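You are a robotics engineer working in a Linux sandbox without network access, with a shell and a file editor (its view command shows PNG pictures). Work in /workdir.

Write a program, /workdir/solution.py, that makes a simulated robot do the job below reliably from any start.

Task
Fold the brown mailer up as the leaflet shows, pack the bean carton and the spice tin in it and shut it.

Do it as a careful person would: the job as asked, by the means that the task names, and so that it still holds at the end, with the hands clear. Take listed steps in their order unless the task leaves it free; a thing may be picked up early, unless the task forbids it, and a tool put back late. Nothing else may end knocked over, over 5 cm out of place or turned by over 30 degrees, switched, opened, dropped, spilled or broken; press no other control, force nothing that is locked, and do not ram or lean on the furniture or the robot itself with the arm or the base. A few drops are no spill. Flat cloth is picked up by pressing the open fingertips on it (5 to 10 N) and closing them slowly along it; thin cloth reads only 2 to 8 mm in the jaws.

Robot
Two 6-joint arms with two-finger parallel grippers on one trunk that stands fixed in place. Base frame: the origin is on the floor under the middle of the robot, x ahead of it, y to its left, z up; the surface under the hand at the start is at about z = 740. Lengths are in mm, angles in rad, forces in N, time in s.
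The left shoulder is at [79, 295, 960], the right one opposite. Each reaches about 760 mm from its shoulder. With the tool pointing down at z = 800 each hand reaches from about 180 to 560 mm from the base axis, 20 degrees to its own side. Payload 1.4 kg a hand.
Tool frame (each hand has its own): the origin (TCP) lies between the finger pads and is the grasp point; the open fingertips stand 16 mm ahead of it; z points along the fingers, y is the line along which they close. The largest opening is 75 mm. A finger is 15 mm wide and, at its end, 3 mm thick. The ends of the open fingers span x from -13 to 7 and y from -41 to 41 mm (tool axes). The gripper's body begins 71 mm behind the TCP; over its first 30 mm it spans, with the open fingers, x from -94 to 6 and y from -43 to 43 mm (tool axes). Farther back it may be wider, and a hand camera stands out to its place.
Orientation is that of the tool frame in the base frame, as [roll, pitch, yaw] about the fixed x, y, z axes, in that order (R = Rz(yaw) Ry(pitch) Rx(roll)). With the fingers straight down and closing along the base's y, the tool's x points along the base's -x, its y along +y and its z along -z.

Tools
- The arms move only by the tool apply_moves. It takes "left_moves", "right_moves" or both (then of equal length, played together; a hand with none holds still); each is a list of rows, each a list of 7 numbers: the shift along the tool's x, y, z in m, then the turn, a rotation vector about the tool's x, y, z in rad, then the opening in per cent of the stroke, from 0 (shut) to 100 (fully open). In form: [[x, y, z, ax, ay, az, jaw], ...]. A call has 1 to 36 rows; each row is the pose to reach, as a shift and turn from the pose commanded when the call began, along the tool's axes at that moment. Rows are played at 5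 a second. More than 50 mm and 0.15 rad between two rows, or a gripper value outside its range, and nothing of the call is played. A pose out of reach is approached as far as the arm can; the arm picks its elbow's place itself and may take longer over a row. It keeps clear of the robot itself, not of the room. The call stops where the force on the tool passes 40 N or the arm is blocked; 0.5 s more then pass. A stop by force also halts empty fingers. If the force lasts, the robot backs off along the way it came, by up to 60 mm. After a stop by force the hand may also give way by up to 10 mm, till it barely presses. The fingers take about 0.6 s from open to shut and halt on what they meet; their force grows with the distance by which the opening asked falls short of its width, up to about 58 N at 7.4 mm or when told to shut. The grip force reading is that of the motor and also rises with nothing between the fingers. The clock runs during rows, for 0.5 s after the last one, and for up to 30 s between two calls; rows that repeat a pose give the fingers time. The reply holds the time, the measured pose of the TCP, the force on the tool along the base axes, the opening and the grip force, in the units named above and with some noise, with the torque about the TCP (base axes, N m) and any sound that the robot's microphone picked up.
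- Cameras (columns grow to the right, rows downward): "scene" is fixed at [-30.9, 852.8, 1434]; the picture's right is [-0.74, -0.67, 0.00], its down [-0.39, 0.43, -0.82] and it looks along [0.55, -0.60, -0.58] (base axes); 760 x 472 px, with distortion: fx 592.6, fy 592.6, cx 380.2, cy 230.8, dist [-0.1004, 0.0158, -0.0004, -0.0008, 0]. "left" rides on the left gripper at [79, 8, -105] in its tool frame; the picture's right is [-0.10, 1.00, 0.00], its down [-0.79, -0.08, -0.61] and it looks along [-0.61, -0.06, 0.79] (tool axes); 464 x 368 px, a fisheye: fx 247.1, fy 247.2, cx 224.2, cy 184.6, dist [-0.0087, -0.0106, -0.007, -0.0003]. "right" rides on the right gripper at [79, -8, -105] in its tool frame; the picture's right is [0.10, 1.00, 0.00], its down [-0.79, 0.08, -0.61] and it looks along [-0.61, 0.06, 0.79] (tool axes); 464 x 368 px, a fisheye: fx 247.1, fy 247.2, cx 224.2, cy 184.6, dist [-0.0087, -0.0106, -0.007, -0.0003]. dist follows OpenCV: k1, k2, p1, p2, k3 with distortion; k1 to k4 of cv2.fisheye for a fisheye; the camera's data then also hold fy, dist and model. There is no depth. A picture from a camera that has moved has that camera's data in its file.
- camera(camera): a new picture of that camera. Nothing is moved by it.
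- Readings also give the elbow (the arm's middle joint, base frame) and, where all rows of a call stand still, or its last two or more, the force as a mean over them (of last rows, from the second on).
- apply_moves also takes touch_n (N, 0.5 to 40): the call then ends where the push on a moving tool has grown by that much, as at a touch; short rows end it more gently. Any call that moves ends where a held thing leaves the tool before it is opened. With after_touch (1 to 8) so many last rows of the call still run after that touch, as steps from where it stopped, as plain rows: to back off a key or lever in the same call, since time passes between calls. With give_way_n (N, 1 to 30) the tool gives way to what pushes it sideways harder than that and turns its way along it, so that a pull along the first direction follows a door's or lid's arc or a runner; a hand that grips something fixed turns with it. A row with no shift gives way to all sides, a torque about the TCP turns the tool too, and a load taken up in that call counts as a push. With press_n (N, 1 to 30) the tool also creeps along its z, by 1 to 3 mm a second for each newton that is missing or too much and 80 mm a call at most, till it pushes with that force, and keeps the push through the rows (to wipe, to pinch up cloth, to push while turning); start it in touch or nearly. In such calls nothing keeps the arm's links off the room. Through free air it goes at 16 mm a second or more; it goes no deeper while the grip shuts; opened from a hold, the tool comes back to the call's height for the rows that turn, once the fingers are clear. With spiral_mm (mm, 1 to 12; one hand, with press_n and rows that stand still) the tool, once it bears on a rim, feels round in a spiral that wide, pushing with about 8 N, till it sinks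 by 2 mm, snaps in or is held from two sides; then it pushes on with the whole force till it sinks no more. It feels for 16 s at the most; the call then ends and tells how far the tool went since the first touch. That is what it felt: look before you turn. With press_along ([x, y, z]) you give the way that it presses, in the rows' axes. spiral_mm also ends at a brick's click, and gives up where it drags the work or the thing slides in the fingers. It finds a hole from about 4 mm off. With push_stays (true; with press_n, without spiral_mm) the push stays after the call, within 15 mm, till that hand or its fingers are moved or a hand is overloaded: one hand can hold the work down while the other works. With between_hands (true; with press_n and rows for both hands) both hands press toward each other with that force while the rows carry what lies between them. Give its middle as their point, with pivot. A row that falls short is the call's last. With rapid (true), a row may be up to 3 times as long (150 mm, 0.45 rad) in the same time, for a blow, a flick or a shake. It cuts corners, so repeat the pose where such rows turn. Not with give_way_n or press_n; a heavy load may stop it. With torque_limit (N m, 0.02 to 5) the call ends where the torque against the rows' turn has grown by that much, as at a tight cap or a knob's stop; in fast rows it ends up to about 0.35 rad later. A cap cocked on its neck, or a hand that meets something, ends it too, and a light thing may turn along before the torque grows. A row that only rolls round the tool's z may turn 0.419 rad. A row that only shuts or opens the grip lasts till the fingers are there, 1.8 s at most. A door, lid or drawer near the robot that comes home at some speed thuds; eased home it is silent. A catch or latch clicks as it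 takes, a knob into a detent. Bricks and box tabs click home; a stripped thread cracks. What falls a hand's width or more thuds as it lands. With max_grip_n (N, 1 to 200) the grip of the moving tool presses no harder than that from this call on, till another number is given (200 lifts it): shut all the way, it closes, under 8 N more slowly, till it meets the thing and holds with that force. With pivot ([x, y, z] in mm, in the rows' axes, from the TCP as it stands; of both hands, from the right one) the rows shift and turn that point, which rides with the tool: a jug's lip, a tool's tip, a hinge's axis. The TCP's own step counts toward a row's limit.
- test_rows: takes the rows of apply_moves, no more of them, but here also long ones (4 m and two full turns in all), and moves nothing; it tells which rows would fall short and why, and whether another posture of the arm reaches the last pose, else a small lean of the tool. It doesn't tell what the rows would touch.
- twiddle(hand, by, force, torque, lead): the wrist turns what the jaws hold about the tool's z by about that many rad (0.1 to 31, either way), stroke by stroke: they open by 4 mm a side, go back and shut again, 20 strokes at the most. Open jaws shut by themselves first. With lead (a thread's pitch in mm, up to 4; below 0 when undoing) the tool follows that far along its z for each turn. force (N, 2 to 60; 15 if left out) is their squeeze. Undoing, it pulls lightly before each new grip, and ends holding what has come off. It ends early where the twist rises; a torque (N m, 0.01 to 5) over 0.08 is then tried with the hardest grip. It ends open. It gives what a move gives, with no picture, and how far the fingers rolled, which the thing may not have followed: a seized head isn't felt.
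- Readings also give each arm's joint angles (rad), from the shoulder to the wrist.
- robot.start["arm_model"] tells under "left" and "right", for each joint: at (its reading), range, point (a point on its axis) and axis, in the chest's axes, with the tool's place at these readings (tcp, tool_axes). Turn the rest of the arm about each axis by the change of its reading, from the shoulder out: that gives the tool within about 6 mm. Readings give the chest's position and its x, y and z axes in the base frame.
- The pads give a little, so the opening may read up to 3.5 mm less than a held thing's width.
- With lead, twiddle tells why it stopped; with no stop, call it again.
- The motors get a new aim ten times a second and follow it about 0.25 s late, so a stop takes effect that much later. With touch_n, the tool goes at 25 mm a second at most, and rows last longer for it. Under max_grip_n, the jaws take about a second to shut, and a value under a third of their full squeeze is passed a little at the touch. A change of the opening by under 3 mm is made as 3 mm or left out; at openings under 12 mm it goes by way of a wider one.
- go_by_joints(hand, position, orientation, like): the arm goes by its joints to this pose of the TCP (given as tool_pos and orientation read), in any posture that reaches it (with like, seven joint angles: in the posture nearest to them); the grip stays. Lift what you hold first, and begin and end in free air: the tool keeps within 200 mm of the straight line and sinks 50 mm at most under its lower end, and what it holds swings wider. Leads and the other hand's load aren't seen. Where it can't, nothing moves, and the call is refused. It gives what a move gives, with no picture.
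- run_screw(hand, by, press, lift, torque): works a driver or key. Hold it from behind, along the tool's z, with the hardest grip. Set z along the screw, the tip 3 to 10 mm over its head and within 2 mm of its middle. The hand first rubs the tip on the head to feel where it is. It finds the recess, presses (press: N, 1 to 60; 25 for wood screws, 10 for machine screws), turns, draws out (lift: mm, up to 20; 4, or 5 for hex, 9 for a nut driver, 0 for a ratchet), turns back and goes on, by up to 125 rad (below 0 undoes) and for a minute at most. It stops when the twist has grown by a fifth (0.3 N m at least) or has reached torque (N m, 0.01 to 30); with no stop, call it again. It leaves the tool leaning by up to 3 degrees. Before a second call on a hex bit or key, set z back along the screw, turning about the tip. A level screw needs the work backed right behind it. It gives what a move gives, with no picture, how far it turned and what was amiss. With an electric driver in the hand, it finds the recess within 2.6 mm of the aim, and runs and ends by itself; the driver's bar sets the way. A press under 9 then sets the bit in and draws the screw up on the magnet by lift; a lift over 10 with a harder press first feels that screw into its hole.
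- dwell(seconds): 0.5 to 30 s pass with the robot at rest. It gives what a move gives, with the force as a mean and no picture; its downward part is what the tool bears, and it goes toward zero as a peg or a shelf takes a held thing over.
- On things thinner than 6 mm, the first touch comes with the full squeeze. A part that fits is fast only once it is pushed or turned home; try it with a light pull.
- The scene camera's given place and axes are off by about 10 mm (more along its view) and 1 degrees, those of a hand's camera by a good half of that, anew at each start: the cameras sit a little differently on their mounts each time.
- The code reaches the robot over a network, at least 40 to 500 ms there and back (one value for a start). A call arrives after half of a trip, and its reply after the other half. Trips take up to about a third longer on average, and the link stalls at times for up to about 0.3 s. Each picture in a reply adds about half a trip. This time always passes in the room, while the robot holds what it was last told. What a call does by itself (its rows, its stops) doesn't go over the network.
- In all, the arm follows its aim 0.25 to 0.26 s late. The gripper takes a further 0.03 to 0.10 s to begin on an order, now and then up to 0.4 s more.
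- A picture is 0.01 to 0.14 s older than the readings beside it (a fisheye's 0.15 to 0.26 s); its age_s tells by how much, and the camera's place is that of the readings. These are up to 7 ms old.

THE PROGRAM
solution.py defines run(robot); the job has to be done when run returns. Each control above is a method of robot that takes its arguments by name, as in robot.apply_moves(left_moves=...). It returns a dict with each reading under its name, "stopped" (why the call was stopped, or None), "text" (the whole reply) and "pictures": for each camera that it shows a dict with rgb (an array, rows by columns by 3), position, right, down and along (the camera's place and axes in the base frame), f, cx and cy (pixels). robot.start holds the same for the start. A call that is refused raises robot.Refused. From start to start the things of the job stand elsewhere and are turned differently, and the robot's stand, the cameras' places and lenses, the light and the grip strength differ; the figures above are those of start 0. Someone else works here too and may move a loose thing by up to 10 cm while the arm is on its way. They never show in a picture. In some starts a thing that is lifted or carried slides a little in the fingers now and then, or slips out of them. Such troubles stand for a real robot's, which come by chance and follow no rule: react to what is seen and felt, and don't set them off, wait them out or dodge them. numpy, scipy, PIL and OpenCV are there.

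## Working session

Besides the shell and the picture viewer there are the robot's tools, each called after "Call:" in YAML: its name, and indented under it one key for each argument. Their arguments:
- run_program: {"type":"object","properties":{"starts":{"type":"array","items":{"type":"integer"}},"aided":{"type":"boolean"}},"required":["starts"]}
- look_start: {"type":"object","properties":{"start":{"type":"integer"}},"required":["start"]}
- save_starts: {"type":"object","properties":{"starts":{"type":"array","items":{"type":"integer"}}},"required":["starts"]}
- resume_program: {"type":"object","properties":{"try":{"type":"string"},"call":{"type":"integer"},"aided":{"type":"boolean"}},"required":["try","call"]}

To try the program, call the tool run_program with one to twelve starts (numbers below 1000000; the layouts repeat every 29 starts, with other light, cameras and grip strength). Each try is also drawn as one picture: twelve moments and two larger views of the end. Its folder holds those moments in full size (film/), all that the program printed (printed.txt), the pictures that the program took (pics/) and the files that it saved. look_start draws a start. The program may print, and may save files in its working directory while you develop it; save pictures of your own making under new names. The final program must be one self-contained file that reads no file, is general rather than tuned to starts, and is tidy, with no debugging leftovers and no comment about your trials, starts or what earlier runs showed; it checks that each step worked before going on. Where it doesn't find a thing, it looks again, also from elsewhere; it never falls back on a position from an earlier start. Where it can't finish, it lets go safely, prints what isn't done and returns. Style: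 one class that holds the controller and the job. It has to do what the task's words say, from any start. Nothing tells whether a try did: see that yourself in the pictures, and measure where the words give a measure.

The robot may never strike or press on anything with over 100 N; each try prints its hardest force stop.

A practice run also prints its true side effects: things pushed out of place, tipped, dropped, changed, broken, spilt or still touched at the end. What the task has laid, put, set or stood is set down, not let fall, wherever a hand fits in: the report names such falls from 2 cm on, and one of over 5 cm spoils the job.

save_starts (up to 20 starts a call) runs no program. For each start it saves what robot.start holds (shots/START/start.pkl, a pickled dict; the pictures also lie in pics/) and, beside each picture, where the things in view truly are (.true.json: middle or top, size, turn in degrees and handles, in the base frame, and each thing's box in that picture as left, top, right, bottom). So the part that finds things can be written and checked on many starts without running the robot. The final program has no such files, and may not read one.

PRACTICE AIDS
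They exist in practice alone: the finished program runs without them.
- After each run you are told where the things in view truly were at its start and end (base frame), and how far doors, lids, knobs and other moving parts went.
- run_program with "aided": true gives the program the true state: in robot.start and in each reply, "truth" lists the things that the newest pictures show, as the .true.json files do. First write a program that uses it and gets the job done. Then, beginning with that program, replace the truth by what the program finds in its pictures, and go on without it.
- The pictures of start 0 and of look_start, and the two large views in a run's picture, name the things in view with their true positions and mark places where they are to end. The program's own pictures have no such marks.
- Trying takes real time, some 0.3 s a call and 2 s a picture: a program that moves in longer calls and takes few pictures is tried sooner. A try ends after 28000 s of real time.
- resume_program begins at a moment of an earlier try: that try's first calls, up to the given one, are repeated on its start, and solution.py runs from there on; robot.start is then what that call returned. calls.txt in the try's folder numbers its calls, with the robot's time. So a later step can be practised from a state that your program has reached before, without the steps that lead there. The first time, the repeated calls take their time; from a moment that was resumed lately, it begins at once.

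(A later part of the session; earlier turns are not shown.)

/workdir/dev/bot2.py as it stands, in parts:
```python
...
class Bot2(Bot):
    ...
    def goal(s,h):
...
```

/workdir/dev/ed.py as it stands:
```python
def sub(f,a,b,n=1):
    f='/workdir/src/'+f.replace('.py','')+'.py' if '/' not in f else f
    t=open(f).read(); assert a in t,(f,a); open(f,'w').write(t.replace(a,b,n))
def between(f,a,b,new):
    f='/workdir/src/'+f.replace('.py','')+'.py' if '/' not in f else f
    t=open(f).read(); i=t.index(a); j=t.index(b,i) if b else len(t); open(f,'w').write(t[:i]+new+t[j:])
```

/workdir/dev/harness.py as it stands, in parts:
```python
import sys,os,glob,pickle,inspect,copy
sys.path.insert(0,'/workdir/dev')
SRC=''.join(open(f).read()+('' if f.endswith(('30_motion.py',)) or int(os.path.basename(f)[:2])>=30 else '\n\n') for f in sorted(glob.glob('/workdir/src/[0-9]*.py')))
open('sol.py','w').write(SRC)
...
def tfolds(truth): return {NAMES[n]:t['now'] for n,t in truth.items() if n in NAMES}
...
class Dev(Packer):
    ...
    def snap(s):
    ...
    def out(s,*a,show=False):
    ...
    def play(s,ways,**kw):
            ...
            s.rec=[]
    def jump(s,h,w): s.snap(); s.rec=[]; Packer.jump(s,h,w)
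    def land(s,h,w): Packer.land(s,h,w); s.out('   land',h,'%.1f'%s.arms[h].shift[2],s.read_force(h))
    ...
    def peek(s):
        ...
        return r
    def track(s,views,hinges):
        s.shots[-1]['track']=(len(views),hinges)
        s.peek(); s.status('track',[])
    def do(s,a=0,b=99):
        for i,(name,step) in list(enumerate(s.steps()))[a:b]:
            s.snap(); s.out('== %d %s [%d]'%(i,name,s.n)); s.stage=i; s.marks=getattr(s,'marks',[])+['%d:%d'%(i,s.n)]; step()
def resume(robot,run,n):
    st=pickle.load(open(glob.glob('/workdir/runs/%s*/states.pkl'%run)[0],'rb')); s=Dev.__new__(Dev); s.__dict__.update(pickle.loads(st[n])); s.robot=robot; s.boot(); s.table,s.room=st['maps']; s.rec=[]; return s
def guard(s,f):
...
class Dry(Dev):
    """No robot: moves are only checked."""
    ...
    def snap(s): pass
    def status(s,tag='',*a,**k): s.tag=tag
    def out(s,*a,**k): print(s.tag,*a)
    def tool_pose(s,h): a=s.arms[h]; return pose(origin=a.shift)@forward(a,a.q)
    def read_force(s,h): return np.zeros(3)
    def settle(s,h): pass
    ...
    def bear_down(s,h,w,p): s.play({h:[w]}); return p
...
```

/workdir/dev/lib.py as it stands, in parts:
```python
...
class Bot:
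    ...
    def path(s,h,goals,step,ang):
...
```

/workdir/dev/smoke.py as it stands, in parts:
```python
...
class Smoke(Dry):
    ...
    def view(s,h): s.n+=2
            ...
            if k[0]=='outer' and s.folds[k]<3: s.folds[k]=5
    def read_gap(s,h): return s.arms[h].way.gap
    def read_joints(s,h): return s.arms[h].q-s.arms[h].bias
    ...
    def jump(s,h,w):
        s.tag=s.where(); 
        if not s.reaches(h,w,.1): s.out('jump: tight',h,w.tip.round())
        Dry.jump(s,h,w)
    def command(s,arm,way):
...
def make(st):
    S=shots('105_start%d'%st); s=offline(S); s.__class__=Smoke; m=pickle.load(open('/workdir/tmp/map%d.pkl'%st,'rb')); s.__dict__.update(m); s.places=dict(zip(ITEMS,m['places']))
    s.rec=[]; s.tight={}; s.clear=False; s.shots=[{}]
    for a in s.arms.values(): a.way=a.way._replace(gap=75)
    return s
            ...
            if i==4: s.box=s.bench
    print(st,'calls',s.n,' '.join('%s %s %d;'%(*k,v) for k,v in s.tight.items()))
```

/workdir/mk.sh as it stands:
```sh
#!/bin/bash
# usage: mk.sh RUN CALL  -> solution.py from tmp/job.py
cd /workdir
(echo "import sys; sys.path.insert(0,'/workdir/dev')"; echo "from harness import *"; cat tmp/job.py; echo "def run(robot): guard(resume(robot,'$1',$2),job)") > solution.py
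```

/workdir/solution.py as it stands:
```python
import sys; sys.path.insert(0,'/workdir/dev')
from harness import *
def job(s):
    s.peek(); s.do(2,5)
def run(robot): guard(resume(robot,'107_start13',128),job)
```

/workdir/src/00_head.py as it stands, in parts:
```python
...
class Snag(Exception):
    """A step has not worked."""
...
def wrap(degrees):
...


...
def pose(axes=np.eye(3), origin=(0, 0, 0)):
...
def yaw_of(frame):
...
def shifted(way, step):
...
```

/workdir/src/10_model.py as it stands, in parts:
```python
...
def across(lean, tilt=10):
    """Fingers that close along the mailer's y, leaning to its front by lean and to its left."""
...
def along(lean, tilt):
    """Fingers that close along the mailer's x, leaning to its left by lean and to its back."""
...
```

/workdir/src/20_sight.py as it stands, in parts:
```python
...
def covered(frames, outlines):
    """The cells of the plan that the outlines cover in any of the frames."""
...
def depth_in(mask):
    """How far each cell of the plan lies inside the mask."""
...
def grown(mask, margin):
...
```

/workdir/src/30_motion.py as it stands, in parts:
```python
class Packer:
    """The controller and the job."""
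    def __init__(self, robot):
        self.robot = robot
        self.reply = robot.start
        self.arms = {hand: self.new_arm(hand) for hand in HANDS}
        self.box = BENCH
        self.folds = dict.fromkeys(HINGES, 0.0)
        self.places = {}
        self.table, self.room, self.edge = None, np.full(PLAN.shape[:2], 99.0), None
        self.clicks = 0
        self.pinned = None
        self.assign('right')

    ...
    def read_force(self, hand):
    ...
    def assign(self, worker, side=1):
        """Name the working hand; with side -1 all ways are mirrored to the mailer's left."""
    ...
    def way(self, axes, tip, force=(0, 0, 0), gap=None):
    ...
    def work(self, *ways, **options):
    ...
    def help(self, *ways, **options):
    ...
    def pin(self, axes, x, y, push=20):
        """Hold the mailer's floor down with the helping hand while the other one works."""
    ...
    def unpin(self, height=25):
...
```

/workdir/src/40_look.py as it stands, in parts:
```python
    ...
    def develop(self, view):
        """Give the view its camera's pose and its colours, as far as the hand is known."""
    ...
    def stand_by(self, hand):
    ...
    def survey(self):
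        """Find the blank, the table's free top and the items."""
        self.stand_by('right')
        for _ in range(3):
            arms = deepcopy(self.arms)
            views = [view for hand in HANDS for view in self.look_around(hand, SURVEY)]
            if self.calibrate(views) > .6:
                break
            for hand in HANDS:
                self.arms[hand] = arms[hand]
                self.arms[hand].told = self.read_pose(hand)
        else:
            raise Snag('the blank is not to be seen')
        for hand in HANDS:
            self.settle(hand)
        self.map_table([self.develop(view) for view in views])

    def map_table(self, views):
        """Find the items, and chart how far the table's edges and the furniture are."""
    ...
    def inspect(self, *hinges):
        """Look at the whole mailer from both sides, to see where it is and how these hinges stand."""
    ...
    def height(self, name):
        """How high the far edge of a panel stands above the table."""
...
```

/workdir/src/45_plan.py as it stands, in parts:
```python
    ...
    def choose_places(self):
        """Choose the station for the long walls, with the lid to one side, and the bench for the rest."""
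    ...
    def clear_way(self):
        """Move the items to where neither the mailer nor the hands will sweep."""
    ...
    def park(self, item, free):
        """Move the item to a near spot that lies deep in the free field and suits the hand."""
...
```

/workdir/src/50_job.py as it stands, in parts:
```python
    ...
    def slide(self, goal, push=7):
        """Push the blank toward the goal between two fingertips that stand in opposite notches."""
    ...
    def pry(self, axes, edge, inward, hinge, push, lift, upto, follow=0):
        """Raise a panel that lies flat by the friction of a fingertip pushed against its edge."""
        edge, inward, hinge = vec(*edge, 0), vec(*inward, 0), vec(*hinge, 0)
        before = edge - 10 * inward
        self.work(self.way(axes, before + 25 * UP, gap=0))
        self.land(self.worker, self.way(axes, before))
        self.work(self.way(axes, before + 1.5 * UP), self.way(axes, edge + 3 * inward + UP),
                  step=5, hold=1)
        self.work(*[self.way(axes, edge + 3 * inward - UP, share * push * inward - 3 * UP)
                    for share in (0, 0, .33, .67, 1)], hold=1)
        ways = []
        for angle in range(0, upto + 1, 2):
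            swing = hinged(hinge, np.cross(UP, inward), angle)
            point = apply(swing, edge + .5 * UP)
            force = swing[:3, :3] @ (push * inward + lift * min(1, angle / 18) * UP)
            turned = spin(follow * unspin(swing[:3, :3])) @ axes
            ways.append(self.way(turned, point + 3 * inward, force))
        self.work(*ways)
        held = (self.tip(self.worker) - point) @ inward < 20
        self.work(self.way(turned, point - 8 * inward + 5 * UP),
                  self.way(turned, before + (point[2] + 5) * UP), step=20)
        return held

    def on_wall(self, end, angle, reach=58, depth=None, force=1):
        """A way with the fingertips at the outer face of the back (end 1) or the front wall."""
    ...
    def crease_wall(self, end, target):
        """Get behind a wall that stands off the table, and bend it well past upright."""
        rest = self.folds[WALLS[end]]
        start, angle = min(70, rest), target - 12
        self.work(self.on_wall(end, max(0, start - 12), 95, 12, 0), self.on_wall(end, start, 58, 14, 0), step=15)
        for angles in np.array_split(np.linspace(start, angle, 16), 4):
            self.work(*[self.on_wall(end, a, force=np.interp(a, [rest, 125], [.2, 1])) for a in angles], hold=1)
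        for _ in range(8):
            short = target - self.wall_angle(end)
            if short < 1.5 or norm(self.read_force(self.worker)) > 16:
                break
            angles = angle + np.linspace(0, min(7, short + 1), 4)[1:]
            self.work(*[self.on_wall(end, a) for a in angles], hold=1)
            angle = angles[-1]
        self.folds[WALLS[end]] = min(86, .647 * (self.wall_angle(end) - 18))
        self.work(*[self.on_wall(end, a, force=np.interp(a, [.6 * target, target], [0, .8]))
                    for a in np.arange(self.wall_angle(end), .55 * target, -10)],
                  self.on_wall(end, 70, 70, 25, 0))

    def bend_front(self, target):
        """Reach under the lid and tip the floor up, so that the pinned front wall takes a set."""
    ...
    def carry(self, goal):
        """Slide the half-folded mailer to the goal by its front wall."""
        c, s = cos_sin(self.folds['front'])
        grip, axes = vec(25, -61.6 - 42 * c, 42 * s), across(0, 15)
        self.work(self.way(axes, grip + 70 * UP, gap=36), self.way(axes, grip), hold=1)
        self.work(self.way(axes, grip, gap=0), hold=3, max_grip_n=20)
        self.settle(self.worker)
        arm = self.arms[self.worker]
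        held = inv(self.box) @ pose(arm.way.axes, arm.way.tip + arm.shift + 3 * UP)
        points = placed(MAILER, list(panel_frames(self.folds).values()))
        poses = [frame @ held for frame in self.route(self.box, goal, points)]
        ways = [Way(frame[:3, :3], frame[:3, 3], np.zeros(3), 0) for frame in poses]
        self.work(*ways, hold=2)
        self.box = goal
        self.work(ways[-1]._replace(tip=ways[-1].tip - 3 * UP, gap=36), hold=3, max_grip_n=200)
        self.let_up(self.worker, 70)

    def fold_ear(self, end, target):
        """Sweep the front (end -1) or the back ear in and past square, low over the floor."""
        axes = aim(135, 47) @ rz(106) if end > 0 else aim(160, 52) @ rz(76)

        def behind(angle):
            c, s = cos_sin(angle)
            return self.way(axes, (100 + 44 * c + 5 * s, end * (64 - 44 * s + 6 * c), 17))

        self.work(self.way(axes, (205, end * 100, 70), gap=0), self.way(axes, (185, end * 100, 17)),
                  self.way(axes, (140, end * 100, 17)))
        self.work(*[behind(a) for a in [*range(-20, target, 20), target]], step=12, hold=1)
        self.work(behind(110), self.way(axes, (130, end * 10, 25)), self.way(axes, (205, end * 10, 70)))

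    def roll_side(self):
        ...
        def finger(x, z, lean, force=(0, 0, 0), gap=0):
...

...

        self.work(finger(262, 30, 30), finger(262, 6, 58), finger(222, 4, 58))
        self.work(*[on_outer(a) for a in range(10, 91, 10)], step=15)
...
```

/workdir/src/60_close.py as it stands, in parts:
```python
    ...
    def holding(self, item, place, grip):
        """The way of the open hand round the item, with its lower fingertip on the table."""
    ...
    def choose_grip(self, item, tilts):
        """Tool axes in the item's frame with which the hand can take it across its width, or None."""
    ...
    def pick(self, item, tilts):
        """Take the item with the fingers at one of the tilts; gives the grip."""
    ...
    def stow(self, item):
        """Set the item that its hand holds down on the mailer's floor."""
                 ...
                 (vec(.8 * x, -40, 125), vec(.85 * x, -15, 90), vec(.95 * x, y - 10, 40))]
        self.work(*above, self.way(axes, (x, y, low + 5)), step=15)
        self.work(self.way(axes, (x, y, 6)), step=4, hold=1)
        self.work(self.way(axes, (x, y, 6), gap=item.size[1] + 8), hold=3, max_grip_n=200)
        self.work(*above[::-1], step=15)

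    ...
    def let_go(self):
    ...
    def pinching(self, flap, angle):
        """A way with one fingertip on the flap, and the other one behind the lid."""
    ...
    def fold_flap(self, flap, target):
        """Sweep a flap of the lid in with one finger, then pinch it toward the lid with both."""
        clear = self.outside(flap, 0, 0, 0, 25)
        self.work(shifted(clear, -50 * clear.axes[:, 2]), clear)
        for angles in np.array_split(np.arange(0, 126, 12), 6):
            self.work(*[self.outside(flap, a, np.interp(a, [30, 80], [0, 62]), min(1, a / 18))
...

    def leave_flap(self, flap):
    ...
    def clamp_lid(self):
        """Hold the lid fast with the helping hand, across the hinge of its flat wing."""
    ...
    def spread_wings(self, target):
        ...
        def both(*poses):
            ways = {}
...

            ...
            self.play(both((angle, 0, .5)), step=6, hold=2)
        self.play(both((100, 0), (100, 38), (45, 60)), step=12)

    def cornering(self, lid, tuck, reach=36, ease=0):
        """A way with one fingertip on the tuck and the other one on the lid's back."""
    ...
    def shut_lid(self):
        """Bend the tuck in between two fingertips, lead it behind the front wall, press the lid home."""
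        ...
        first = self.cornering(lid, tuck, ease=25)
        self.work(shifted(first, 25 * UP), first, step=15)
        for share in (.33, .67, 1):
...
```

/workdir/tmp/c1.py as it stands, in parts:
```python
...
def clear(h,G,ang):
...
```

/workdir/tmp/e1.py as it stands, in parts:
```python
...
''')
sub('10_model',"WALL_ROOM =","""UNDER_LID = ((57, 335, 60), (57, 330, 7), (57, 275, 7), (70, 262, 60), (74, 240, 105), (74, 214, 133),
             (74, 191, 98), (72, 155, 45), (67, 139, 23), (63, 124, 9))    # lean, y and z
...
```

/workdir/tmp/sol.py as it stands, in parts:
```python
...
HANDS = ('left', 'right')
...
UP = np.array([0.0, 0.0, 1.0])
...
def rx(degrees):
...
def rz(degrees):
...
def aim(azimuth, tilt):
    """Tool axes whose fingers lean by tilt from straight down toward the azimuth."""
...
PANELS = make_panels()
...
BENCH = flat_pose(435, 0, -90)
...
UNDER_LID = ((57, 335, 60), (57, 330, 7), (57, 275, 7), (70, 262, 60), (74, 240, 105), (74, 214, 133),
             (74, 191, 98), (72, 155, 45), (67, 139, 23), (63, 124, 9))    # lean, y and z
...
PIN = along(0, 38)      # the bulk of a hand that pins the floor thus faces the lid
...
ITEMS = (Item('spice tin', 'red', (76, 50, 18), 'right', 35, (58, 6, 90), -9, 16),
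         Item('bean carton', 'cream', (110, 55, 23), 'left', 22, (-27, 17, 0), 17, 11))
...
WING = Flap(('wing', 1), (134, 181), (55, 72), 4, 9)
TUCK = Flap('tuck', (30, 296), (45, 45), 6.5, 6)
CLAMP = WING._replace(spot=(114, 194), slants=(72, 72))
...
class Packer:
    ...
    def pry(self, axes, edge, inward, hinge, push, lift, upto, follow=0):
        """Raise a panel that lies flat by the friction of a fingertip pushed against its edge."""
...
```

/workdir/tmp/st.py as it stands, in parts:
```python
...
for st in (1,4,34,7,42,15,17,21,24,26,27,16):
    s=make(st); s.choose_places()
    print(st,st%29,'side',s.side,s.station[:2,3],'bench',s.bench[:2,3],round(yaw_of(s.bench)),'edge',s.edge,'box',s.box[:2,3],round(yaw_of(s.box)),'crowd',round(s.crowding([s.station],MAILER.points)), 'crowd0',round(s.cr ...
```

```bash
cd /workdir/tmp; cat > ../src/70_steps.py <<'E'

    # ---- The steps of the leaflet

    def off(self, goal):
        """How far the mailer is from the goal, counting a degree as 3 mm."""
        return max(norm(goal[:3, 3] - self.box[:3, 3]), 3 * abs(wrap(yaw_of(goal) - yaw_of(self.box))))

    def lay_out(self):
        """Turn the blank so that its lid points to one hand and its front wall to the other."""
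        self.clear_way()
        self.slide(self.station)

    def start_lid(self):
        self.assign(HANDS[self.side > 0], self.side)
        self.pin(PIN, 0, 35, 18)
        self.pry(across(0), (0, 310.5), (0, -1), (0, 61.7), 7, 1.6, 38, .7)
        self.folds['lid'] = 6
        self.unpin()

    def start_walls(self):
        """Bend the stiff creases of both long walls for the first time."""
        self.assign(HANDS[self.side > 0], self.side)
        flat = self.folds['front'] < 10
        self.pin(PIN, 0, -74 if flat else 35, 16)
        ways = [self.way(across(lean, 22), (0, y, z), gap=0) for lean, y, z in UNDER_LID]
        self.jump(self.worker, ways[0])
        self.work(*ways, step=15)
        if flat:
            self.bend_front(55)
            self.unpin(65)
            self.help(self.way(PIN, (0, 25, 68)))
            self.pinned = self.bear_down(self.helper, self.way(PIN, (0, 35, 3)), 18)
        self.work(*[self.on_wall(1, a, force=np.interp(a, [12, 25], [0, 1]))
                    for a in range(14, 75, 6)], hold=2)
        self.folds.update(front=18, back=32, lid=20)
        self.work(self.on_wall(1, 20, 85, force=0), self.on_wall(1, 15, 150, force=0))
        self.unpin()

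    def fold_back_wall(self):
        self.assign(HANDS[self.side > 0], self.side)
        self.pin(PIN, 0, -33, 16)
        self.crease_wall(1, 137)
        self.folds['lid'] = 3
        self.unpin(30)

    def fold_front_wall(self):
        self.assign(HANDS[self.side < 0], self.side)
        self.pin(across(0, 22), 50, 18, 16)
        self.crease_wall(-1, 137)
        self.unpin(20)

    def move_box(self, hand, side, goal):
        self.assign(hand, side)
        self.stand_by(self.helper)
        self.carry(goal)

    def take_side(self, side):
        """Put the working hand over a side wall and hold the floor down with the other one."""
        self.assign(HANDS[side > 0], side)
        self.pin(along(-10, 27), -42, -8, 20)

    def fold_ears(self, side):
        self.take_side(side)
        for end, name in ((1, 'back ear'), (-1, 'front ear')):
            if self.folds[name, side] < 75:
                self.fold_ear(end, 155)
                self.folds[name, side] = 84
        self.unpin(20)

    def start_side_wall(self, side):
        self.take_side(side)
        self.pry(along(0, 25), (242, -8), (-1, 0), (103.3, 0), 7, 1.8, 40)
        self.folds['outer', side] = 5
        self.unpin(20)

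    def fold_side_wall(self, side):
        self.take_side(side)
        clicks = self.clicks
        self.roll_side()
        self.folds.update(dict.fromkeys(side_wall(side), 90), front=89, back=89)
        self.tabs[side] += self.clicks - clicks
        self.unpin(20)

    def pack(self, item):
        side = 1 if item.hand == 'right' else -1
        if self.choose_grip(item, [item.tilt]) is None:
            around = grown(covered([self.box], [PANELS['floor'][3]]), 110)
            self.park(item, np.minimum(depth_in(around == 0) - depth_in(around), self.table + 10))
        grip = self.pick(item, [item.tilt])
        self.assign(item.hand)
        self.work(shifted(self.holding(item, self.places[item], grip), 70 * UP)._replace(gap=0))
        self.places[item] = None
        axes = rz(item.berth[2]) @ rx(item.lean) @ aim(0, item.tilt)
        self.jump(item.hand, self.way(axes, (side * 200, -50, 140)), 60)
        self.view(item.hand)
        self.stow(item)
        self.places[item] = self.box @ pose(rz(item.berth[2]), (*item.berth[:2], 3))
        self.packed.add(item)

    def fold_flaps(self):
        self.assign('left', -1)
        self.clamp_lid()
        self.fold_flap(WING, 160)
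        self.work(self.pinching(CLAMP, 158), step=8)
        self.work(self.pinching(CLAMP, 170)._replace(gap=0), hold=4, max_grip_n=45)
        self.folds['wing', -1] = 160
        self.let_go()
        self.assign('right')
        self.pinned = .1
        self.fold_flap(WING, 162)
        self.leave_flap(WING)
        self.folds['wing', 1] = 100
        self.fold_flap(TUCK, 140)
        self.leave_flap(TUCK)
        self.folds['tuck'] = 78
        self.pinned = None
        self.stand_by('right')
        self.assign('left', -1)
        self.leave_flap(WING)
        self.folds['wing', -1] = 100

    def shut(self):
        self.stand_by('left')
        self.assign('right')
        self.shut_lid()
        self.folds.update(lid=88, tuck=90)

    def steps(self):
        """Each step's name, whether it is done, what does it and the hinges that it bends."""
        folds, steps = self.folds, []
        wings = [('wing', side) for side in SIDES]
        sided = any(folds['outer', side] > 45 for side in SIDES)
        walled = sided or min(folds['front'], folds['back']) > 72
        started = walled or (folds['front'] > 9 and folds['back'] > 19)
        lifted = started or self.height('tuck') > 14
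        boxed = min(self.tabs.values()) > 1
        closed = folds['lid'] > 60
        steps += [
            ('lay the blank out', lifted or self.off(self.station) < 22, self.lay_out, []),
            ('lift the lid', lifted, self.start_lid, ['lid']),
            ('start the long walls', started, self.start_walls, ['front', 'back', 'lid']),
            ('raise the back wall', sided or folds['back'] > 72, self.fold_back_wall, ['back', 'lid']),
            ('raise the front wall', walled, self.fold_front_wall, ['front']),
            ('turn the mailer', sided or self.off(self.bench) < 18,
             partial(self.move_box, HANDS[self.side > 0], self.side, self.bench), [])]
        for side in SIDES:
            ears = [('front ear', side), ('back ear', side)]
            steps.append(('fold the ears in', self.tabs[side] or min(map(folds.get, ears)) > 74,
                          partial(self.fold_ears, side), ears))
        for side in SIDES[::-1]:
            steps += [('lift a side wall', self.tabs[side] or self.height(('inner', side)) > 7,
                       partial(self.start_side_wall, side), side_wall(side)),
                      ('roll a side wall', self.tabs[side] > 1,
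                       partial(self.fold_side_wall, side), side_wall(side))]
        steps.append(('set the box straight', closed or self.off(BENCH) < 20,
                      partial(self.move_box, 'right', 1, BENCH), []))
        steps += [(f'pack the {item.name}', item in self.packed, partial(self.pack, item), [])
                  for item in ITEMS]
        steps += [
            ('fold the flaps of the lid', closed or min(map(folds.get, ['tuck', *wings])) > 65,
             self.fold_flaps, ['lid', 'tuck', *wings]),
            ('set the wings square', closed or max(map(folds.get, wings)) < 96,
             partial(self.spread_wings, 89), wings),
            ('shut the lid', folds['lid'] > 84, self.shut, ['lid'])]
        return steps
E
cat > e.py <<'E'
import sys; sys.path.insert(0,'/workdir/dev')
from ed import *
sub('10_model',"def between(","def side_wall(side):\n    return [(name, side) for name in ('outer', 'ridge', 'inner')]\n\n\ndef between(")
sub('00_head',"TABLE = ","SIDES = (1, -1)\nTABLE = ")
sub('30_motion',"        self.clicks = 0\n","        self.clicks, self.tabs, self.packed = 0, dict.fromkeys(SIDES, 0), set()\n")
sub('40_look',"""        self.map_table([self.develop(view) for view in views])
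""","""        self.map_table([self.develop(view) for view in views])
        self.choose_places()
""")
sub('50_job',"""        self.work(self.way(axes, before + 25 * UP, gap=0))
""","""        self.jump(self.worker, self.way(axes, before + 25 * UP, gap=0))
""")
sub('50_job',"""        self.work(self.on_wall(end, max(0, start - 12), 95, 12, 0), self.on_wall(end, start, 58, 14, 0), step=15)
""","""        behind = self.on_wall(end, max(0, start - 12), 95, 12, 0)
        self.jump(self.worker, shifted(behind, 25 * UP * (end < 0)))
        self.work(behind, self.on_wall(end, start, 58, 14, 0), step=15)
""")
sub('50_job',"""        self.work(self.way(axes, grip + 70 * UP, gap=36), self.way(axes, grip), hold=1)
""","""        self.jump(self.worker, self.way(axes, grip + 70 * UP, gap=36))
        self.work(self.way(axes, grip), hold=1)
""")
sub('50_job',"""        self.work(self.way(axes, (205, end * 100, 70), gap=0), self.way(axes, (185, end * 100, 17)),
                  self.way(axes, (140, end * 100, 17)))""","""        self.jump(self.worker, self.way(axes, (195, end * 100, 45), gap=0))
        self.work(self.way(axes, (185, end * 100, 17)), self.way(axes, (140, end * 100, 17)))""")
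sub('50_job',"""        self.work(finger(262, 30, 30), finger(262, 6, 58), finger(222, 4, 58))""","""        self.jump(self.worker, finger(262, 30, 45))
        self.work(finger(262, 6, 58), finger(222, 4, 58))""")
sub('60_close',"""        self.work(shifted(clear, -50 * clear.axes[:, 2]), clear)
""","""        self.jump(self.worker, shifted(clear, -50 * clear.axes[:, 2]))
        self.work(clear)
""")
sub('60_close',"""        self.work(shifted(first, 25 * UP), first, step=15)""","""        self.jump(self.worker, shifted(first, 25 * UP))
        self.work(first, step=15)""")
sub('60_close',"""        self.work(*above, self.way(axes, (x, y, low + 5)), step=15)
        self.work(self.way(axes, (x, y, 6)), step=4, hold=1)
        self.work(self.way(axes, (x, y, 6), gap=item.size[1] + 8), hold=3, max_grip_n=200)""","""        self.work(*above, self.way(axes, (x, y, low + 5)), step=15)
        self.work(self.way(axes, (x, y, 10)), step=4, hold=1)
        self.work(self.way(axes, (x, y, 10), gap=item.size[1] + 8), hold=3, max_grip_n=200)""")
sub('60_close',"""        self.play(both((100, 0), (100, 38), (45, 60)), step=12)
""","""        self.play(both((100, 0), (100, 38), (45, 60)), step=12)
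        self.folds.update({('wing', side): 92 for side in SIDES})
""")
between('/workdir/dev/harness.py',"    def do(s,","def resume(",'''    def do(s,until=99,most=99):
        """run steps till the first one not done has this index"""
        s.marks=[]; count={}
        for _ in range(most):
            todo=[(i,x) for i,x in enumerate(s.steps()) if not x[1]]
            if not todo or todo[0][0]>=until: break
            i,(name,_,act,hinges)=todo[0]; count[i]=count.get(i,0)+1
            if count[i]>(5 if i==0 else 3): raise Snag('again and again: '+name)
            s.snap(); s.out('== %d %s [%d]'%(i,name,s.n)); s.stage=i; s.marks.append('%d:%d'%(i,s.n)); act(); s.inspect(*hinges)
''')
sub('/workdir/dev/harness.py',"    def jump(s,h,w): s.snap(); s.rec=[]; Packer.jump(s,h,w)","    def jump(s,*a): s.snap(); s.rec=[]; Packer.jump(s,*a)")
sub('/workdir/dev/harness.py',"s.table,s.room=st['maps']; s.rec=[]; return s","s.table,s.room=st['maps']; s.rec=[]; s.__dict__.setdefault('tabs',dict.fromkeys(SIDES,0)); s.__dict__.setdefault('packed',set()); return s")
between('/workdir/dev/smoke.py',"    def track(","    def read_gap",'''    def track(s,views,hinges): pass
    def roll_side(s): Dry.roll_side(s); s.clicks+=2
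    def start_lid(s): Dry.start_lid(s); s.folds['lid']=7
''')
sub('/workdir/dev/smoke.py',"    def jump(s,h,w):","    def jump(s,h,w,*a):")
sub('/workdir/dev/smoke.py',"        Dry.jump(s,h,w)","        t=time.time(); Dry.jump(s,h,w,*a); s.jt=getattr(s,'jt',0)+time.time()-t")
between('/workdir/dev/smoke.py',"    for i,(name,step) in list","    print(st,'calls'",'''    s.choose_places()
    try: s.do()
    except Snag as e:
        import traceback; print(st,s.stage,'SNAG',e,[(x.name,x.lineno) for x in traceback.extract_tb(e.__traceback__)][2:-3])
''')
sub('/workdir/dev/smoke.py',"print(st,'calls',s.n,","print(st,'calls',s.n,'jump time %.0f'%s.jt,")
sub('/workdir/dev/smoke.py',"    def read_gap(","    def out(s,*a,**k):\n        if not a[0].startswith('=='): print(s.tag,*a)\n    def read_gap(")
sub('/workdir/dev/smoke.py',"s.rec=[]; s.tight={}","s.tabs=dict.fromkeys(SIDES,0); s.packed=set(); s.rec=[]; s.tight={}")
E
python3 e.py; time python3 ../dev/smoke.py 15 7 2>&1 | cut -c1-400
```

```text
15 calls 407 jump time 13 pack:1523 trunk 157;
7 calls 401 jump time 10 
real	0m32.268s
user	0m32.055s
sys	0m0.142s
```

```bash
cd /workdir; cat > tmp/job.py <<'E'
def job(s):
    s.peek(); s.do()
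E
./mk.sh 107_start13 128
```

```text
(no output)
```

Call:
resume_program:
  try: "107_start13"
  call: 128
  aided: true

```text
start 13: the program ran to its end; ended at 456 s after 131 calls; force stops 0; side effects: sampler is still touched; sampler front is still touched; picture: runs/116_start13/film.png
truly, at the start (base frame, mm): brown mailer middle [454.0, -59.0, 741.0], turned 146.0 degrees; bean carton middle [461.0, 280.0, 751.0], turned 44.0 degrees; brown mailer inside top [451.0, -63.0, 743.0], turned 146.0 degrees; spice tin middle [470.0, -418.0, 749.0], turned -92.0 degrees; brown mailer right inner wall middle [278.0, 58.0, 741.0], turned to 0.0 degrees (shut 90.0, open 0.0); brown mailer right wall top middle [308.0, 38.0, 741.0], turned to 0.0 degrees (shut 90.0, open 0.0); brown mailer right outer wall middle [339.0, 17.0, 741.0], turned to -0.0 degrees (shut 90.0, open 0.0); brown mailer right back ear middle [295.0, -67.0, 741.0], turned to 0.0 degrees (shut 90.0, open 0.0); brown mailer right front ear middle [400.0, 90.0, 741.0], turned to -0.0 degrees (shut 90.0, open 0.0); brown mailer right lid wing middle [250.0, -152.0, 741.0], turned to 0.0 degrees (shut 90.0, open 0.0); brown mailer tuck flap middle [298.0, -292.0, 741.0], turned to -0.0 degrees (shut 90.0, open 0.0); brown mailer back wall middle [400.0, -139.0, 741.0], turned to -0.0 degrees (shut 90.0, open 0.0); brown mailer front wall middle [507.0, 20.0, 741.0], turned to 0.0 degrees (shut 90.0, open 0.0); brown mailer lid middle [348.0, -217.0, 741.0], turned to -0.0 degrees (shut 90.0, open 0.0); brown mailer left lid wing middle [446.0, -283.0, 741.0], turned to 0.0 degrees (shut 90.0, open 0.0); brown mailer left outer wall middle [568.0, -136.0, 741.0],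 turned to 0.0 degrees (shut 90.0, open 0.0)
truly, at the end (base frame, mm): brown mailer middle [439.0, -1.0, 742.0], turned -91.0 degrees; bean carton middle [560.0, 378.0, 751.0], turned -47.0 degrees; brown mailer inside top [443.0, -1.0, 743.0], turned -91.0 degrees; spice tin middle [527.0, -436.0, 749.0], turned -121.0 degrees; brown mailer front wall middle [360.0, 0.0, 770.0], turned to 58.6 degrees (shut 90.0, open 0.0); brown mailer back wall middle [513.0, -2.0, 773.0], turned to 69.2 degrees (shut 90.0, open 0.0); brown mailer left front ear middle [361.0, 127.0, 769.0], turned to -1.0 degrees (shut 90.0, open 0.0); brown mailer right front ear middle [359.0, -128.0, 769.0], turned to -1.0 degrees (shut 90.0, open 0.0); brown mailer left outer wall middle [440.0, 136.0, 742.0], turned to 0.2 degrees (shut 90.0, open 0.0); brown mailer right outer wall middle [438.0, -139.0, 742.0], turned to 0.0 degrees (shut 90.0, open 0.0); brown mailer left back ear middle [514.0, 126.0, 772.0], turned to -0.9 degrees (shut 90.0, open 0.0); brown mailer left wall top middle [441.0, 174.0, 742.0], turned to 0.1 degrees (shut 90.0, open 0.0); brown mailer right back ear middle [511.0, -129.0, 772.0], turned to -0.9 degrees (shut 90.0, open 0.0); brown mailer right wall top middle [437.0, -176.0, 742.0], turned to 0.3 degrees (shut 90.0, open 0.0); brown mailer lid middle [550.0, -2.0, 859.0], turned to -4.2 degrees (shut 90.0, open 0.0); brown mailer left inner wall middle [441.0, 210.0, 742.0], turned to 0.1 degrees (shut 90.0, open 0.0)
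truly, parts that move: brown mailer right inner wall turns from 90 (shut) to 0 (open) degrees: 0 at the start, -1.3 to 0.3 on the way, 0.1 at the end; brown mailer right wall top turns from 90 (shut) to 0 (open) degrees: 0 at the start, -1.3 to 0.4 on the way, 0.3 at the end; brown mailer right outer wall turns from 90 (shut) to 0 (open) degrees: -0 at the start, -2 to 2.3 on the way, 0 at the end; brown mailer right back ear turns from 90 (shut) to 0 (open) degrees: 0 at the start, -9.4 to 0 on the way, -0.9 at the end; brown mailer right front ear turns from 90 (shut) to 0 (open) degrees: -0 at the start, -7.8 to -0 on the way, -1 at the end; brown mailer right lid wing turns from 90 (shut) to 0 (open) degrees: 0 at the start, 0 to 0 on the way, -0 at the end; brown mailer tuck flap turns from 90 (shut) to 0 (open) degrees: -0 at the start, -1.4 to 1.4 on the way, -0.5 at the end; brown mailer back wall turns from 90 (shut) to 0 (open) degrees: -0 at the start, -0.4 to 139.7 on the way, 69.2 at the end
SNAG a pose is out of reach
[('fold_back_wall', 1471), ('crease_wall', 1158), ('jump', 80), ('jump', 807), ('find_path', 771)]
[259] end | 439 -1 742 -91 back=69 front=59 lid=-4
1:128 2:153 3:189 4:214 5:238 3:251
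```

```bash
cd /workdir; cut -c1-170 runs/116*/trace.txt | grep -v '| $' | head -150
```

```text
== 1 lift the lid [128]
   land left 1.6 [-1.  2.  7.]
[135] pin:857 l(4 33 0.4) F(-0 -1 14) | 397 -45 741 178 
   land right -0.3 [-3.  1. 10.]
[145] pry:1128 r(-0 236 145.5) F(1 0 -0) | lid=6
[147] unpin:866 l(5 34 27.4) F(-2 1 -1) | 397 -45 742 178 
== 2 start the long walls [153]
   land left 2.1 [-2.  4. 11.]
[161] pin:857 l(5 -75 0.4) F(-0 -2 18) | 398 -46 742 178 
[164] start_walls:1456 r(4 123 8.0) F(0 1 2) | 398 -45 745 179 tilt 3 outerR=0 back=6 front=3 lid=43
[166] bend_front:1180 r(4 125 8.9) F(-1 2 2) | 399 -44 745 179 tilt 3 
     ! r body-lid -1@[ 5 138 12.] r body-tuck -1@[ 6 177 77.] r wrist-tuck -8@[ 5 124  9.]
[167] bend_front:1182 r(0 111 45.5) F(-3 2 -4) | 399 -43 757 179 tilt 14 front=14 lid=35
[168] bend_front:1182 r(1 94 87.5) F(-3 1 -4) | 399 -37 770 179 tilt 28 front=27 lid=24
[169] bend_front:1182 r(2 69 122.3) F(-0 3 -4) | 399 -30 782 179 tilt 40 outerR=-1 back=8 front=40
[170] bend_front:1182 r(1 45 144.5) F(-0 1 -4) | 399 -21 790 179 tilt 51 front=51
[171] bend_front:1183 r(2 116 12.5) F(2 -1 1) | 406 -42 761 -179 tilt 19 outerR=2 back=2 front=18 lid=28
     ! r mot-tuck -31@[ 5 137 29.] r cam-tuck -16@[ 5 137 29.] r cam-lid -9@[ 5 137 29.] r mot-lid -3@[ 5 140 13.] r cam-wingR -8@[ 5 140 13.] r wrist-tuck 3@[ 5 140 13.]
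   land left 1.5 [-1.  4. 13.]
[179] start_walls:1461 l(5 31 0.1) F(1 -2 14) | 410 -50 741 -180 outerR=0 back=21 lid=38
[181] start_walls:1462 r(0 80 59.1) F(-1 3 -3) | 410 -51 741 -180 back=79 lid=24
[182] start_walls:1465 r(-4 211 35.0) F(-0 -1 -1) | back=34
== 3 raise the back wall [189]
   land left 1.4 [-2.  2.  7.]
[200] crease_wall:1161 r(2 102 43.4) F(-1 1 -4) | back=48
[201] crease_wall:1161 r(1 80 56.8) F(0 3 -2) | back=73
[202] crease_wall:1161 r(2 54 58.7) F(2 3 2) | back=98
[203] crease_wall:1161 r(2 31 47.1) F(0 7 5) | back=124 lid=-11
[204] crease_wall:1167 r(2 26 43.2) F(0 7 7) | back=131 lid=-24
[205] crease_wall:1167 r(2 22 39.8) F(1 9 10) | bearR=-2 back=136 lid=-33 bearL=-2
[206] crease_wall:1167 r(2 19 36.4) F(1 11 13) | bearR=-9 back=140 lid=-39 bearL=-9
[207] crease_wall:1170 r(2 109 55.2) F(1 -0 1) | bearR=-1 back=73 lid=-6 bearL=-1
     ! l near-robot 172@[ 92 -160 270.]
[212] inspect:984 r(85 130 267.5) F(-1 -0 -2) | 405 -43 742 176 lid=-4
== 4 raise the front wall [214]
   land right -3.2 [-3. -1. 13.]
[220] pin:857 r(52 20 0.9) F(-0 -1 15) | 405 -43 741 176 
[224] crease_wall:1161 l(29 -111 33.1) F(-3 -1 -4) | front=36
[225] crease_wall:1161 l(29 -91 51.3) F(-0 -5 -4) | front=60
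[226] crease_wall:1161 l(29 -60 59.7) F(-0 -4 -2) | front=91
[227] crease_wall:1161 l(33 -31 49.9) F(2 -3 4) | front=122
[228] crease_wall:1167 l(33 -25 44.5) F(1 -3 5) | front=130
[229] crease_wall:1167 l(33 -20 40.2) F(2 -4 6) | fearR=-2 front=136 fearL=-2
[230] crease_wall:1167 l(33 -18 38.2) F(4 -4 7) | fearR=-8 front=139 fearL=-8
[231] crease_wall:1170 l(29 -111 58.1) F(-1 1 -2) | fearR=-1 front=78 fearL=-1
     ! GAP 9@[ 55 -90 196.]
== 5 turn the mailer [238]
[242] carry:1191 r(22 -67 39.2) F(2 2 1) g2.8/20 | 405 -39 742 176 back=71 front=89
[243] carry:1198 r(36 -17 42.7) F(2 2 0) g2.8/20 | 432 0 745 -91 tilt 2 
     ! r cam-lid -4@[ 38 -14 42.]
[244] carry:1200 r(24 -68 39.0) F(0 -1 1) g35.6/0 | 432 0 741 -90 front=78
== 3 raise the back wall [251]
   land left 1.0 [-4.  2. 10.]
[258] pin:857 l(-4 -35 0.3) F(3 -3 15) | 439 -1 742 -91 back=69 front=59
SNAG a pose is out of reach
[259] end | 439 -1 742 -91 back=69 front=59 lid=-4
```

```bash
cd /workdir/tmp; cat > e.py <<'E'
import sys; sys.path.insert(0,'/workdir/dev')
from ed import *
sub('70_steps',"self.pin(PIN, 0, -33, 16)\n        self.crease_wall(1, 137)","self.pin(along(0, 43), 0, -41, 17)\n        self.crease_wall(1, 142)")
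sub('70_steps',"self.crease_wall(-1, 137)","self.crease_wall(-1, 142)")
sub('50_job',"self.read_force(self.worker)) > 16","self.read_force(self.worker)) > 18")
sub('70_steps',"        walled = sided or min(folds['front'], folds['back']) > 72\n","        upright = 64 if self.off(self.station) > 100 else 76\n        walled = sided or min(folds['front'], folds['back']) > upright\n")
sub('70_steps',"folds['back'] > 72","folds['back'] > upright")
E
python3 e.py; cd ..; ./mk.sh 116_start13 189
```

```text
(no output)
```

Call:
resume_program:
  try: "116_start13"
  call: 189
  aided: true

```text
start 13: the program ran to its end; ended at 641 s after 147 calls; force stops 1, the hardest at 49 N; side effects: sampler is still touched; sampler left side is still touched; sampler left inner is still touched; picture: runs/117_start13/film.png
truly, at the start (base frame, mm): brown mailer middle [454.0, -59.0, 741.0], turned 146.0 degrees; bean carton middle [461.0, 280.0, 751.0], turned 44.0 degrees; brown mailer inside top [451.0, -63.0, 743.0], turned 146.0 degrees; spice tin middle [470.0, -418.0, 749.0], turned -92.0 degrees; brown mailer right inner wall middle [278.0, 58.0, 741.0], turned to 0.0 degrees (shut 90.0, open 0.0); brown mailer right wall top middle [308.0, 38.0, 741.0], turned to 0.0 degrees (shut 90.0, open 0.0); brown mailer right outer wall middle [339.0, 17.0, 741.0], turned to -0.0 degrees (shut 90.0, open 0.0); brown mailer right back ear middle [295.0, -67.0, 741.0], turned to 0.0 degrees (shut 90.0, open 0.0); brown mailer right front ear middle [400.0, 90.0, 741.0], turned to -0.0 degrees (shut 90.0, open 0.0); brown mailer right lid wing middle [250.0, -152.0, 741.0], turned to 0.0 degrees (shut 90.0, open 0.0); brown mailer tuck flap middle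 [298.0, -292.0, 741.0], turned to -0.0 degrees (shut 90.0, open 0.0); brown mailer back wall middle [400.0, -139.0, 741.0], turned to -0.0 degrees (shut 90.0, open 0.0); brown mailer front wall middle [507.0, 20.0, 741.0], turned to 0.0 degrees (shut 90.0, open 0.0); brown mailer lid middle [348.0, -217.0, 741.0], turned to -0.0 degrees (shut 90.0, open 0.0); brown mailer left lid wing middle [446.0, -283.0, 741.0], turned to 0.0 degrees (shut 90.0, open 0.0); brown mailer left outer wall middle [568.0, -136.0, 741.0], turned to 0.0 degrees (shut 90.0, open 0.0)
truly, at the end (base frame, mm): brown mailer middle [435.0, 1.0, 741.0], turned -91.0 degrees; bean carton middle [560.0, 378.0, 751.0], turned -47.0 degrees; brown mailer inside top [439.0, 1.0, 743.0], turned -91.0 degrees; spice tin middle [527.0, -436.0, 749.0], turned -121.0 degrees; brown mailer left inner wall middle [435.0, 74.0, 795.0], turned to 106.0 degrees (shut 90.0, open 0.0); brown mailer left wall top middle [436.0, 102.0, 813.0], turned to 20.5 degrees (shut 90.0, open 0.0); brown mailer left outer wall middle [436.0, 104.0, 776.0], turned to 91.2 degrees (shut 90.0, open 0.0); brown mailer left front ear middle [393.0, 100.0, 780.0], turned to 93.9 degrees (shut 90.0, open 0.0); brown mailer right front ear middle [391.0, -102.0, 780.0], turned to 83.2 degrees (shut 90.0, open 0.0); brown mailer left back ear middle [482.0, 99.0, 781.0], turned to 93.3 degrees (shut 90.0, open 0.0); brown mailer front wall middle [365.0, 2.0, 774.0], turned to 75.6 degrees (shut 90.0, open 0.0); brown mailer right back ear middle [480.0, -106.0, 781.0], turned to 76.5 degrees (shut 90.0, open 0.0); brown mailer right outer wall middle [433.0, -136.0, 742.0], turned to 0.0 degrees (shut 90.0, open 0.0); brown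 mailer back wall middle [507.0, 0.0, 774.0], turned to 71.4 degrees (shut 90.0, open 0.0); brown mailer right wall top middle [433.0, -174.0, 742.0], turned to 0.3 degrees (shut 90.0, open 0.0); brown mailer left lid wing middle [541.0, 118.0, 862.0], turned to 1.0 degrees (shut 90.0, open 0.0)
truly, parts that move: brown mailer right inner wall turns from 90 (shut) to 0 (open) degrees: 0 at the start, -1.3 to 0.3 on the way, 0.1 at the end; brown mailer right wall top turns from 90 (shut) to 0 (open) degrees: 0 at the start, -1.3 to 0.4 on the way, 0.3 at the end; brown mailer right outer wall turns from 90 (shut) to 0 (open) degrees: -0 at the start, -2 to 2.3 on the way, 0 at the end; brown mailer right back ear turns from 90 (shut) to 0 (open) degrees: 0 at the start, -20.5 to 142.3 on the way, 76.5 at the end; brown mailer right front ear turns from 90 (shut) to 0 (open) degrees: -0 at the start, -19.4 to 152.2 on the way, 83.2 at the end; brown mailer right lid wing turns from 90 (shut) to 0 (open) degrees: 0 at the start, 0 to 0 on the way, -0 at the end; brown mailer tuck flap turns from 90 (shut) to 0 (open) degrees: -0 at the start, -1.4 to 1.4 on the way, -0.6 at the end; brown mailer back wall turns from 90 (shut) to 0 (open) degrees: -0 at the start, -0.4 to 144.3 on the way, 71.4 at the end
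SNAG stopped in row 7 (left hand): the force on the tool passed its limit at 49 N (the readings are from after the stop); the commanded pose is now the measured one
[('fold_side_wall', 1508), ('roll_side', 1239), ('work', 823), ('play', 74), ('play', 710), ('send', 740)]
[336] end | 435 1 741 -91 bearR=76 fearR=83 back=71 front=76 lid=-3 outerL=91 bearL=93 topL=21 innerL=106 fearL=94
3:189 4:215 5:239 6:252 7:275 8:297 9:322
```

```bash
cd /workdir; cut -c1-170 runs/117*/trace.txt | grep -v '| $' | grep -v '   land' | head -170
```

```text
== 3 raise the back wall [189]
[197] pin:857 l(3 -41 0.9) F(-0 -0 12) | 411 -52 741 180 
[201] crease_wall:1161 r(2 101 45.3) F(-1 2 -4) | back=51
[202] crease_wall:1161 r(2 77 58.2) F(0 3 -2) | back=77
[203] crease_wall:1161 r(3 50 58.3) F(2 3 2) | back=104
[204] crease_wall:1161 r(2 25 46.4) F(1 5 6) | back=131 lid=-13
[205] crease_wall:1167 r(3 20 42.1) F(-2 7 8) | bearR=-4 back=137 lid=-24 bearL=-4
[206] crease_wall:1167 r(2 17 37.8) F(0 11 13) | bearR=-13 back=141 lid=-32 bearL=-13
[207] crease_wall:1167 r(2 15 35.5) F(3 11 14) | bearR=-20 back=144 lid=-37 bearL=-20
[208] crease_wall:1170 r(2 109 55.8) F(1 0 1) | bearR=-7 back=78 lid=-5 bearL=-7
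[209] unpin:866 l(2 -38 33.2) F(1 -1 -1) | 410 -52 741 180 
     ! l near-robot 171@[ 92 -166 270.]
[213] inspect:984 r(85 126 266.5) F(1 -0 -2) | 408 -51 742 178 lid=-3
== 4 raise the front wall [215]
     ! r near-robot 162@[ 63 83 335.]
[221] pin:857 r(54 18 1.1) F(0 2 16) | 408 -51 741 178 
[225] crease_wall:1161 l(30 -110 34.6) F(1 -1 -4) | front=38
[226] crease_wall:1161 l(30 -87 53.0) F(-1 -4 -3) | front=64
[227] crease_wall:1161 l(31 -55 58.7) F(3 -4 1) | front=97
[228] crease_wall:1161 l(32 -27 46.2) F(3 -4 4) | front=128
[229] crease_wall:1167 l(31 -21 41.6) F(2 -3 5) | front=135
[230] crease_wall:1167 l(31 -17 37.2) F(1 -5 8) | fearR=-12 front=141 fearL=-12
[231] crease_wall:1167 l(31 -15 34.8) F(4 -8 9) | fearR=-19 front=144 fearL=-19
[232] crease_wall:1170 l(29 -110 56.5) F(-2 0 -2) | fearR=-6 front=81 fearL=-6
== 5 turn the mailer [239]
[243] carry:1191 r(24 -66 40.9) F(1 1 1) g2.8/20 | 409 -47 742 178 front=88
[244] carry:1198 r(38 -25 43.7) F(3 2 1) g2.8/19 | 432 1 744 -91 tilt 1 back=76
     ! r cam-lid -12@[ 41 -22 44.]
[245] carry:1200 r(24 -67 39.8) F(0 -0 1) g35.6/0 | 432 1 741 -91 front=81
== 6 fold the ears in [252]
[259] pin:857 l(-48 -12 0.4) F(0 -1 18) | 433 0 741 -91 
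[262] fold_ear:1212 r(145 98 14.0) F(2 1 0) | 433 1 741 -90 bearR=-10
[263] fold_ear:1213 r(64 38 12.7) F(1 -1 1) | bearR=142
[264] fold_ear:1214 r(207 13 69.3) F(-1 1 -2) | bearR=76 back=72
[267] fold_ear:1213 r(64 -39 16.3) F(0 1 -2) | fearR=152 front=76
[268] fold_ear:1214 r(206 -11 69.6) F(0 0 -2) | fearR=83
== 7 fold the ears in [275]
     ! r body-fearR 2@[ 44 -11  2.]
[284] fold_ear:1212 l(146 98 12.1) F(4 0 0) | 434 0 741 -91 bearL=-12
[285] fold_ear:1213 l(65 38 13.3) F(0 -3 2) | back=75 bearL=140
     ! r body-fearR 3@[ 43 -12  2.]
[286] fold_ear:1214 l(208 14 70.7) F(-1 -1 -2) | back=72 bearL=76
[289] fold_ear:1213 l(64 -39 16.9) F(1 3 -3) | fearL=152
[290] fold_ear:1214 l(207 -11 70.6) F(0 1 -3) | fearL=83
== 8 lift a side wall [297]
[314] pry:1128 l(198 -9 89.0) F(4 1 -0) | outerL=18 topL=36 innerL=15
[315] pry:1130 l(253 -9 94.3) F(-0 1 -2) | outerL=2 topL=13 innerL=-1
== 9 roll a side wall [322]
[329] pin:857 r(-45 -12 0.6) F(-1 -1 18) | 435 1 741 -91 
[332] roll_side:1235 l(222 -12 2.9) F(1 1 1) | outerL=5
[333] roll_side:1236 l(121 -12 86.2) F(2 2 1) g58.0/0 | outerL=76 bearL=84 topL=28 innerL=7 fearL=85
[334] roll_side:1237 l(86 -13 71.5) F(-1 0 1) g55.2/1 | outerL=93 bearL=104 topL=53 innerL=13 fearL=101
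[335] roll_side:1238 l(83 -11 58.0) F(2 -2 9) g49.3/0 | outerL=94 topL=37 innerL=72 fearL=109
  [336] ['stopped in row 7 (left hand): the force on the tool passed its limit at 49 N (the readings are from after the stop); the commanded']
[336] roll_side:1239 l(85 -9 49.0) F(3 -3 18) g38.4/24 | outerL=91 bearL=93 topL=21 innerL=106 fearL=94
SNAG stopped in row 7 (left hand): the force on the tool passed its limit at 49 N (the readings are from after the stop); the commanded pose is now the measured one
[336] end | 435 1 741 -91 bearR=76 fearR=83 back=71 front=76 lid=-3 outerL=91 bearL=93 topL=21 innerL=106 fearL=94
```

```bash
cd /workdir; ls runs | tail -3; python3 - <<'E'
import sys; sys.path.insert(0,'/workdir/dev')
import os; os.chdir('/workdir/tmp')
from harness import *
st=pickle.load(open('/workdir/runs/117_start13/states.pkl','rb'))
last=None
for n in sorted(k for k in st if k!='maps'):
    d=pickle.loads(st[n]); f=tfolds(d['truth']); v=(round(f['back'],1),round(f['front'],1),round(f['lid'],1))
    if v!=last and n>206: print(n,d['reply'].get('t'),*v,end=' | ')
    last=v
E
ls runs/087* runs/09[0-5]* | head -40
```

```text
115_start13
116_start13
117_start13
207 338.8 144.3 18.5 -36.6 | 208 341.6 77.8 18.5 -5.1 | 214 355.8 78.4 18.5 -2.9 | 225 378.0 78.4 37.6 -2.9 | 226 380.1 78.2 64.5 -2.9 | 227 382.3 78.2 96.9 -2.9 | 228 384.3 78.2 127.6 -2.9 | 229 386.1 78.2 135.0 -2.9 | 230 387.9 78.2 140.9 -2.9 | 231 389.6 78.2 143.8 -2.9 | 232 392.5 78.2 81.3 -2.9 | 243 422.5 76.4 88.0 -3.0 | 244 428.6 76.2 88.0 -3.0 | 245 430.8 75.5 81.3 -3.0 | 262 465.0 75.5 81.2 -3.0 | 263 470.1 75.2 81.2 -3.0 | 264 473.4 72.1 81.2 -3.0 | 267 484.3 72.1 76.5 -3.0 | 284 523.5 72.2 76.5 -3.0 | 285 528.8 75.1 76.5 -3.0 | 286 532.4 71.8 76.5 -3.0 | 328 619.2 71.7 76.5 -3.0 | 333 632.7 71.0 76.5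 -3.0 | 334 636.0 71.3 76.4 -3.0 | 335 638.7 71.7 76.4 -3.0 | 336 641.3 71.4 75.6 -3.0 | runs/087_start12:
calls.txt
film
film.png
printed.txt
shots.pkl
sol.py
solution.py
states.pkl
trace.txt

runs/090_start12:
calls.txt
film
film.png
printed.txt
shots.pkl
sol.py
solution.py
states.pkl
trace.txt

runs/091_start12:
calls.txt
film
film.png
printed.txt
shots.pkl
sol.py
solution.py
states.pkl
trace.txt

runs/092_start12:
calls.txt
film
film.png
printed.txt
shots.pkl
sol.py
```

```bash
cd /workdir; for r in runs/08[0-9]* runs/09[0-5]*; do if [ -f $r/trace.txt ] && grep -q "inner[LR]=" $r/trace.txt; then echo $r $(wc -l < $r/trace.txt); fi; done; grep -h "top[LR]=\|back=\|front=\|ear[LR]=\|click" runs/087*/trace.txt | cut -c1-170 | head -70
```

```text
runs/090_start12 85
runs/091_start12 5
runs/092_start12 8
runs/093_start12 63
runs/094_start12 43
runs/095_start12 49
[160] job:6 r(27 5 45.7) F(0 -1 0) | 398 -67 741 -165 bearR=-22 back=84 lid=14
[161] pin:429 r(26 3 19.5) F(0 0 1) | 398 -67 741 -165 bearL=-24
[167] end l(21 -136 24.9) F(-2 2 -1) r(30 -48 2.5) F(3 0 10) | 400 -66 741 -165 bearR=-22 bearL=-24 back=84 lid=14 tuck=1
```

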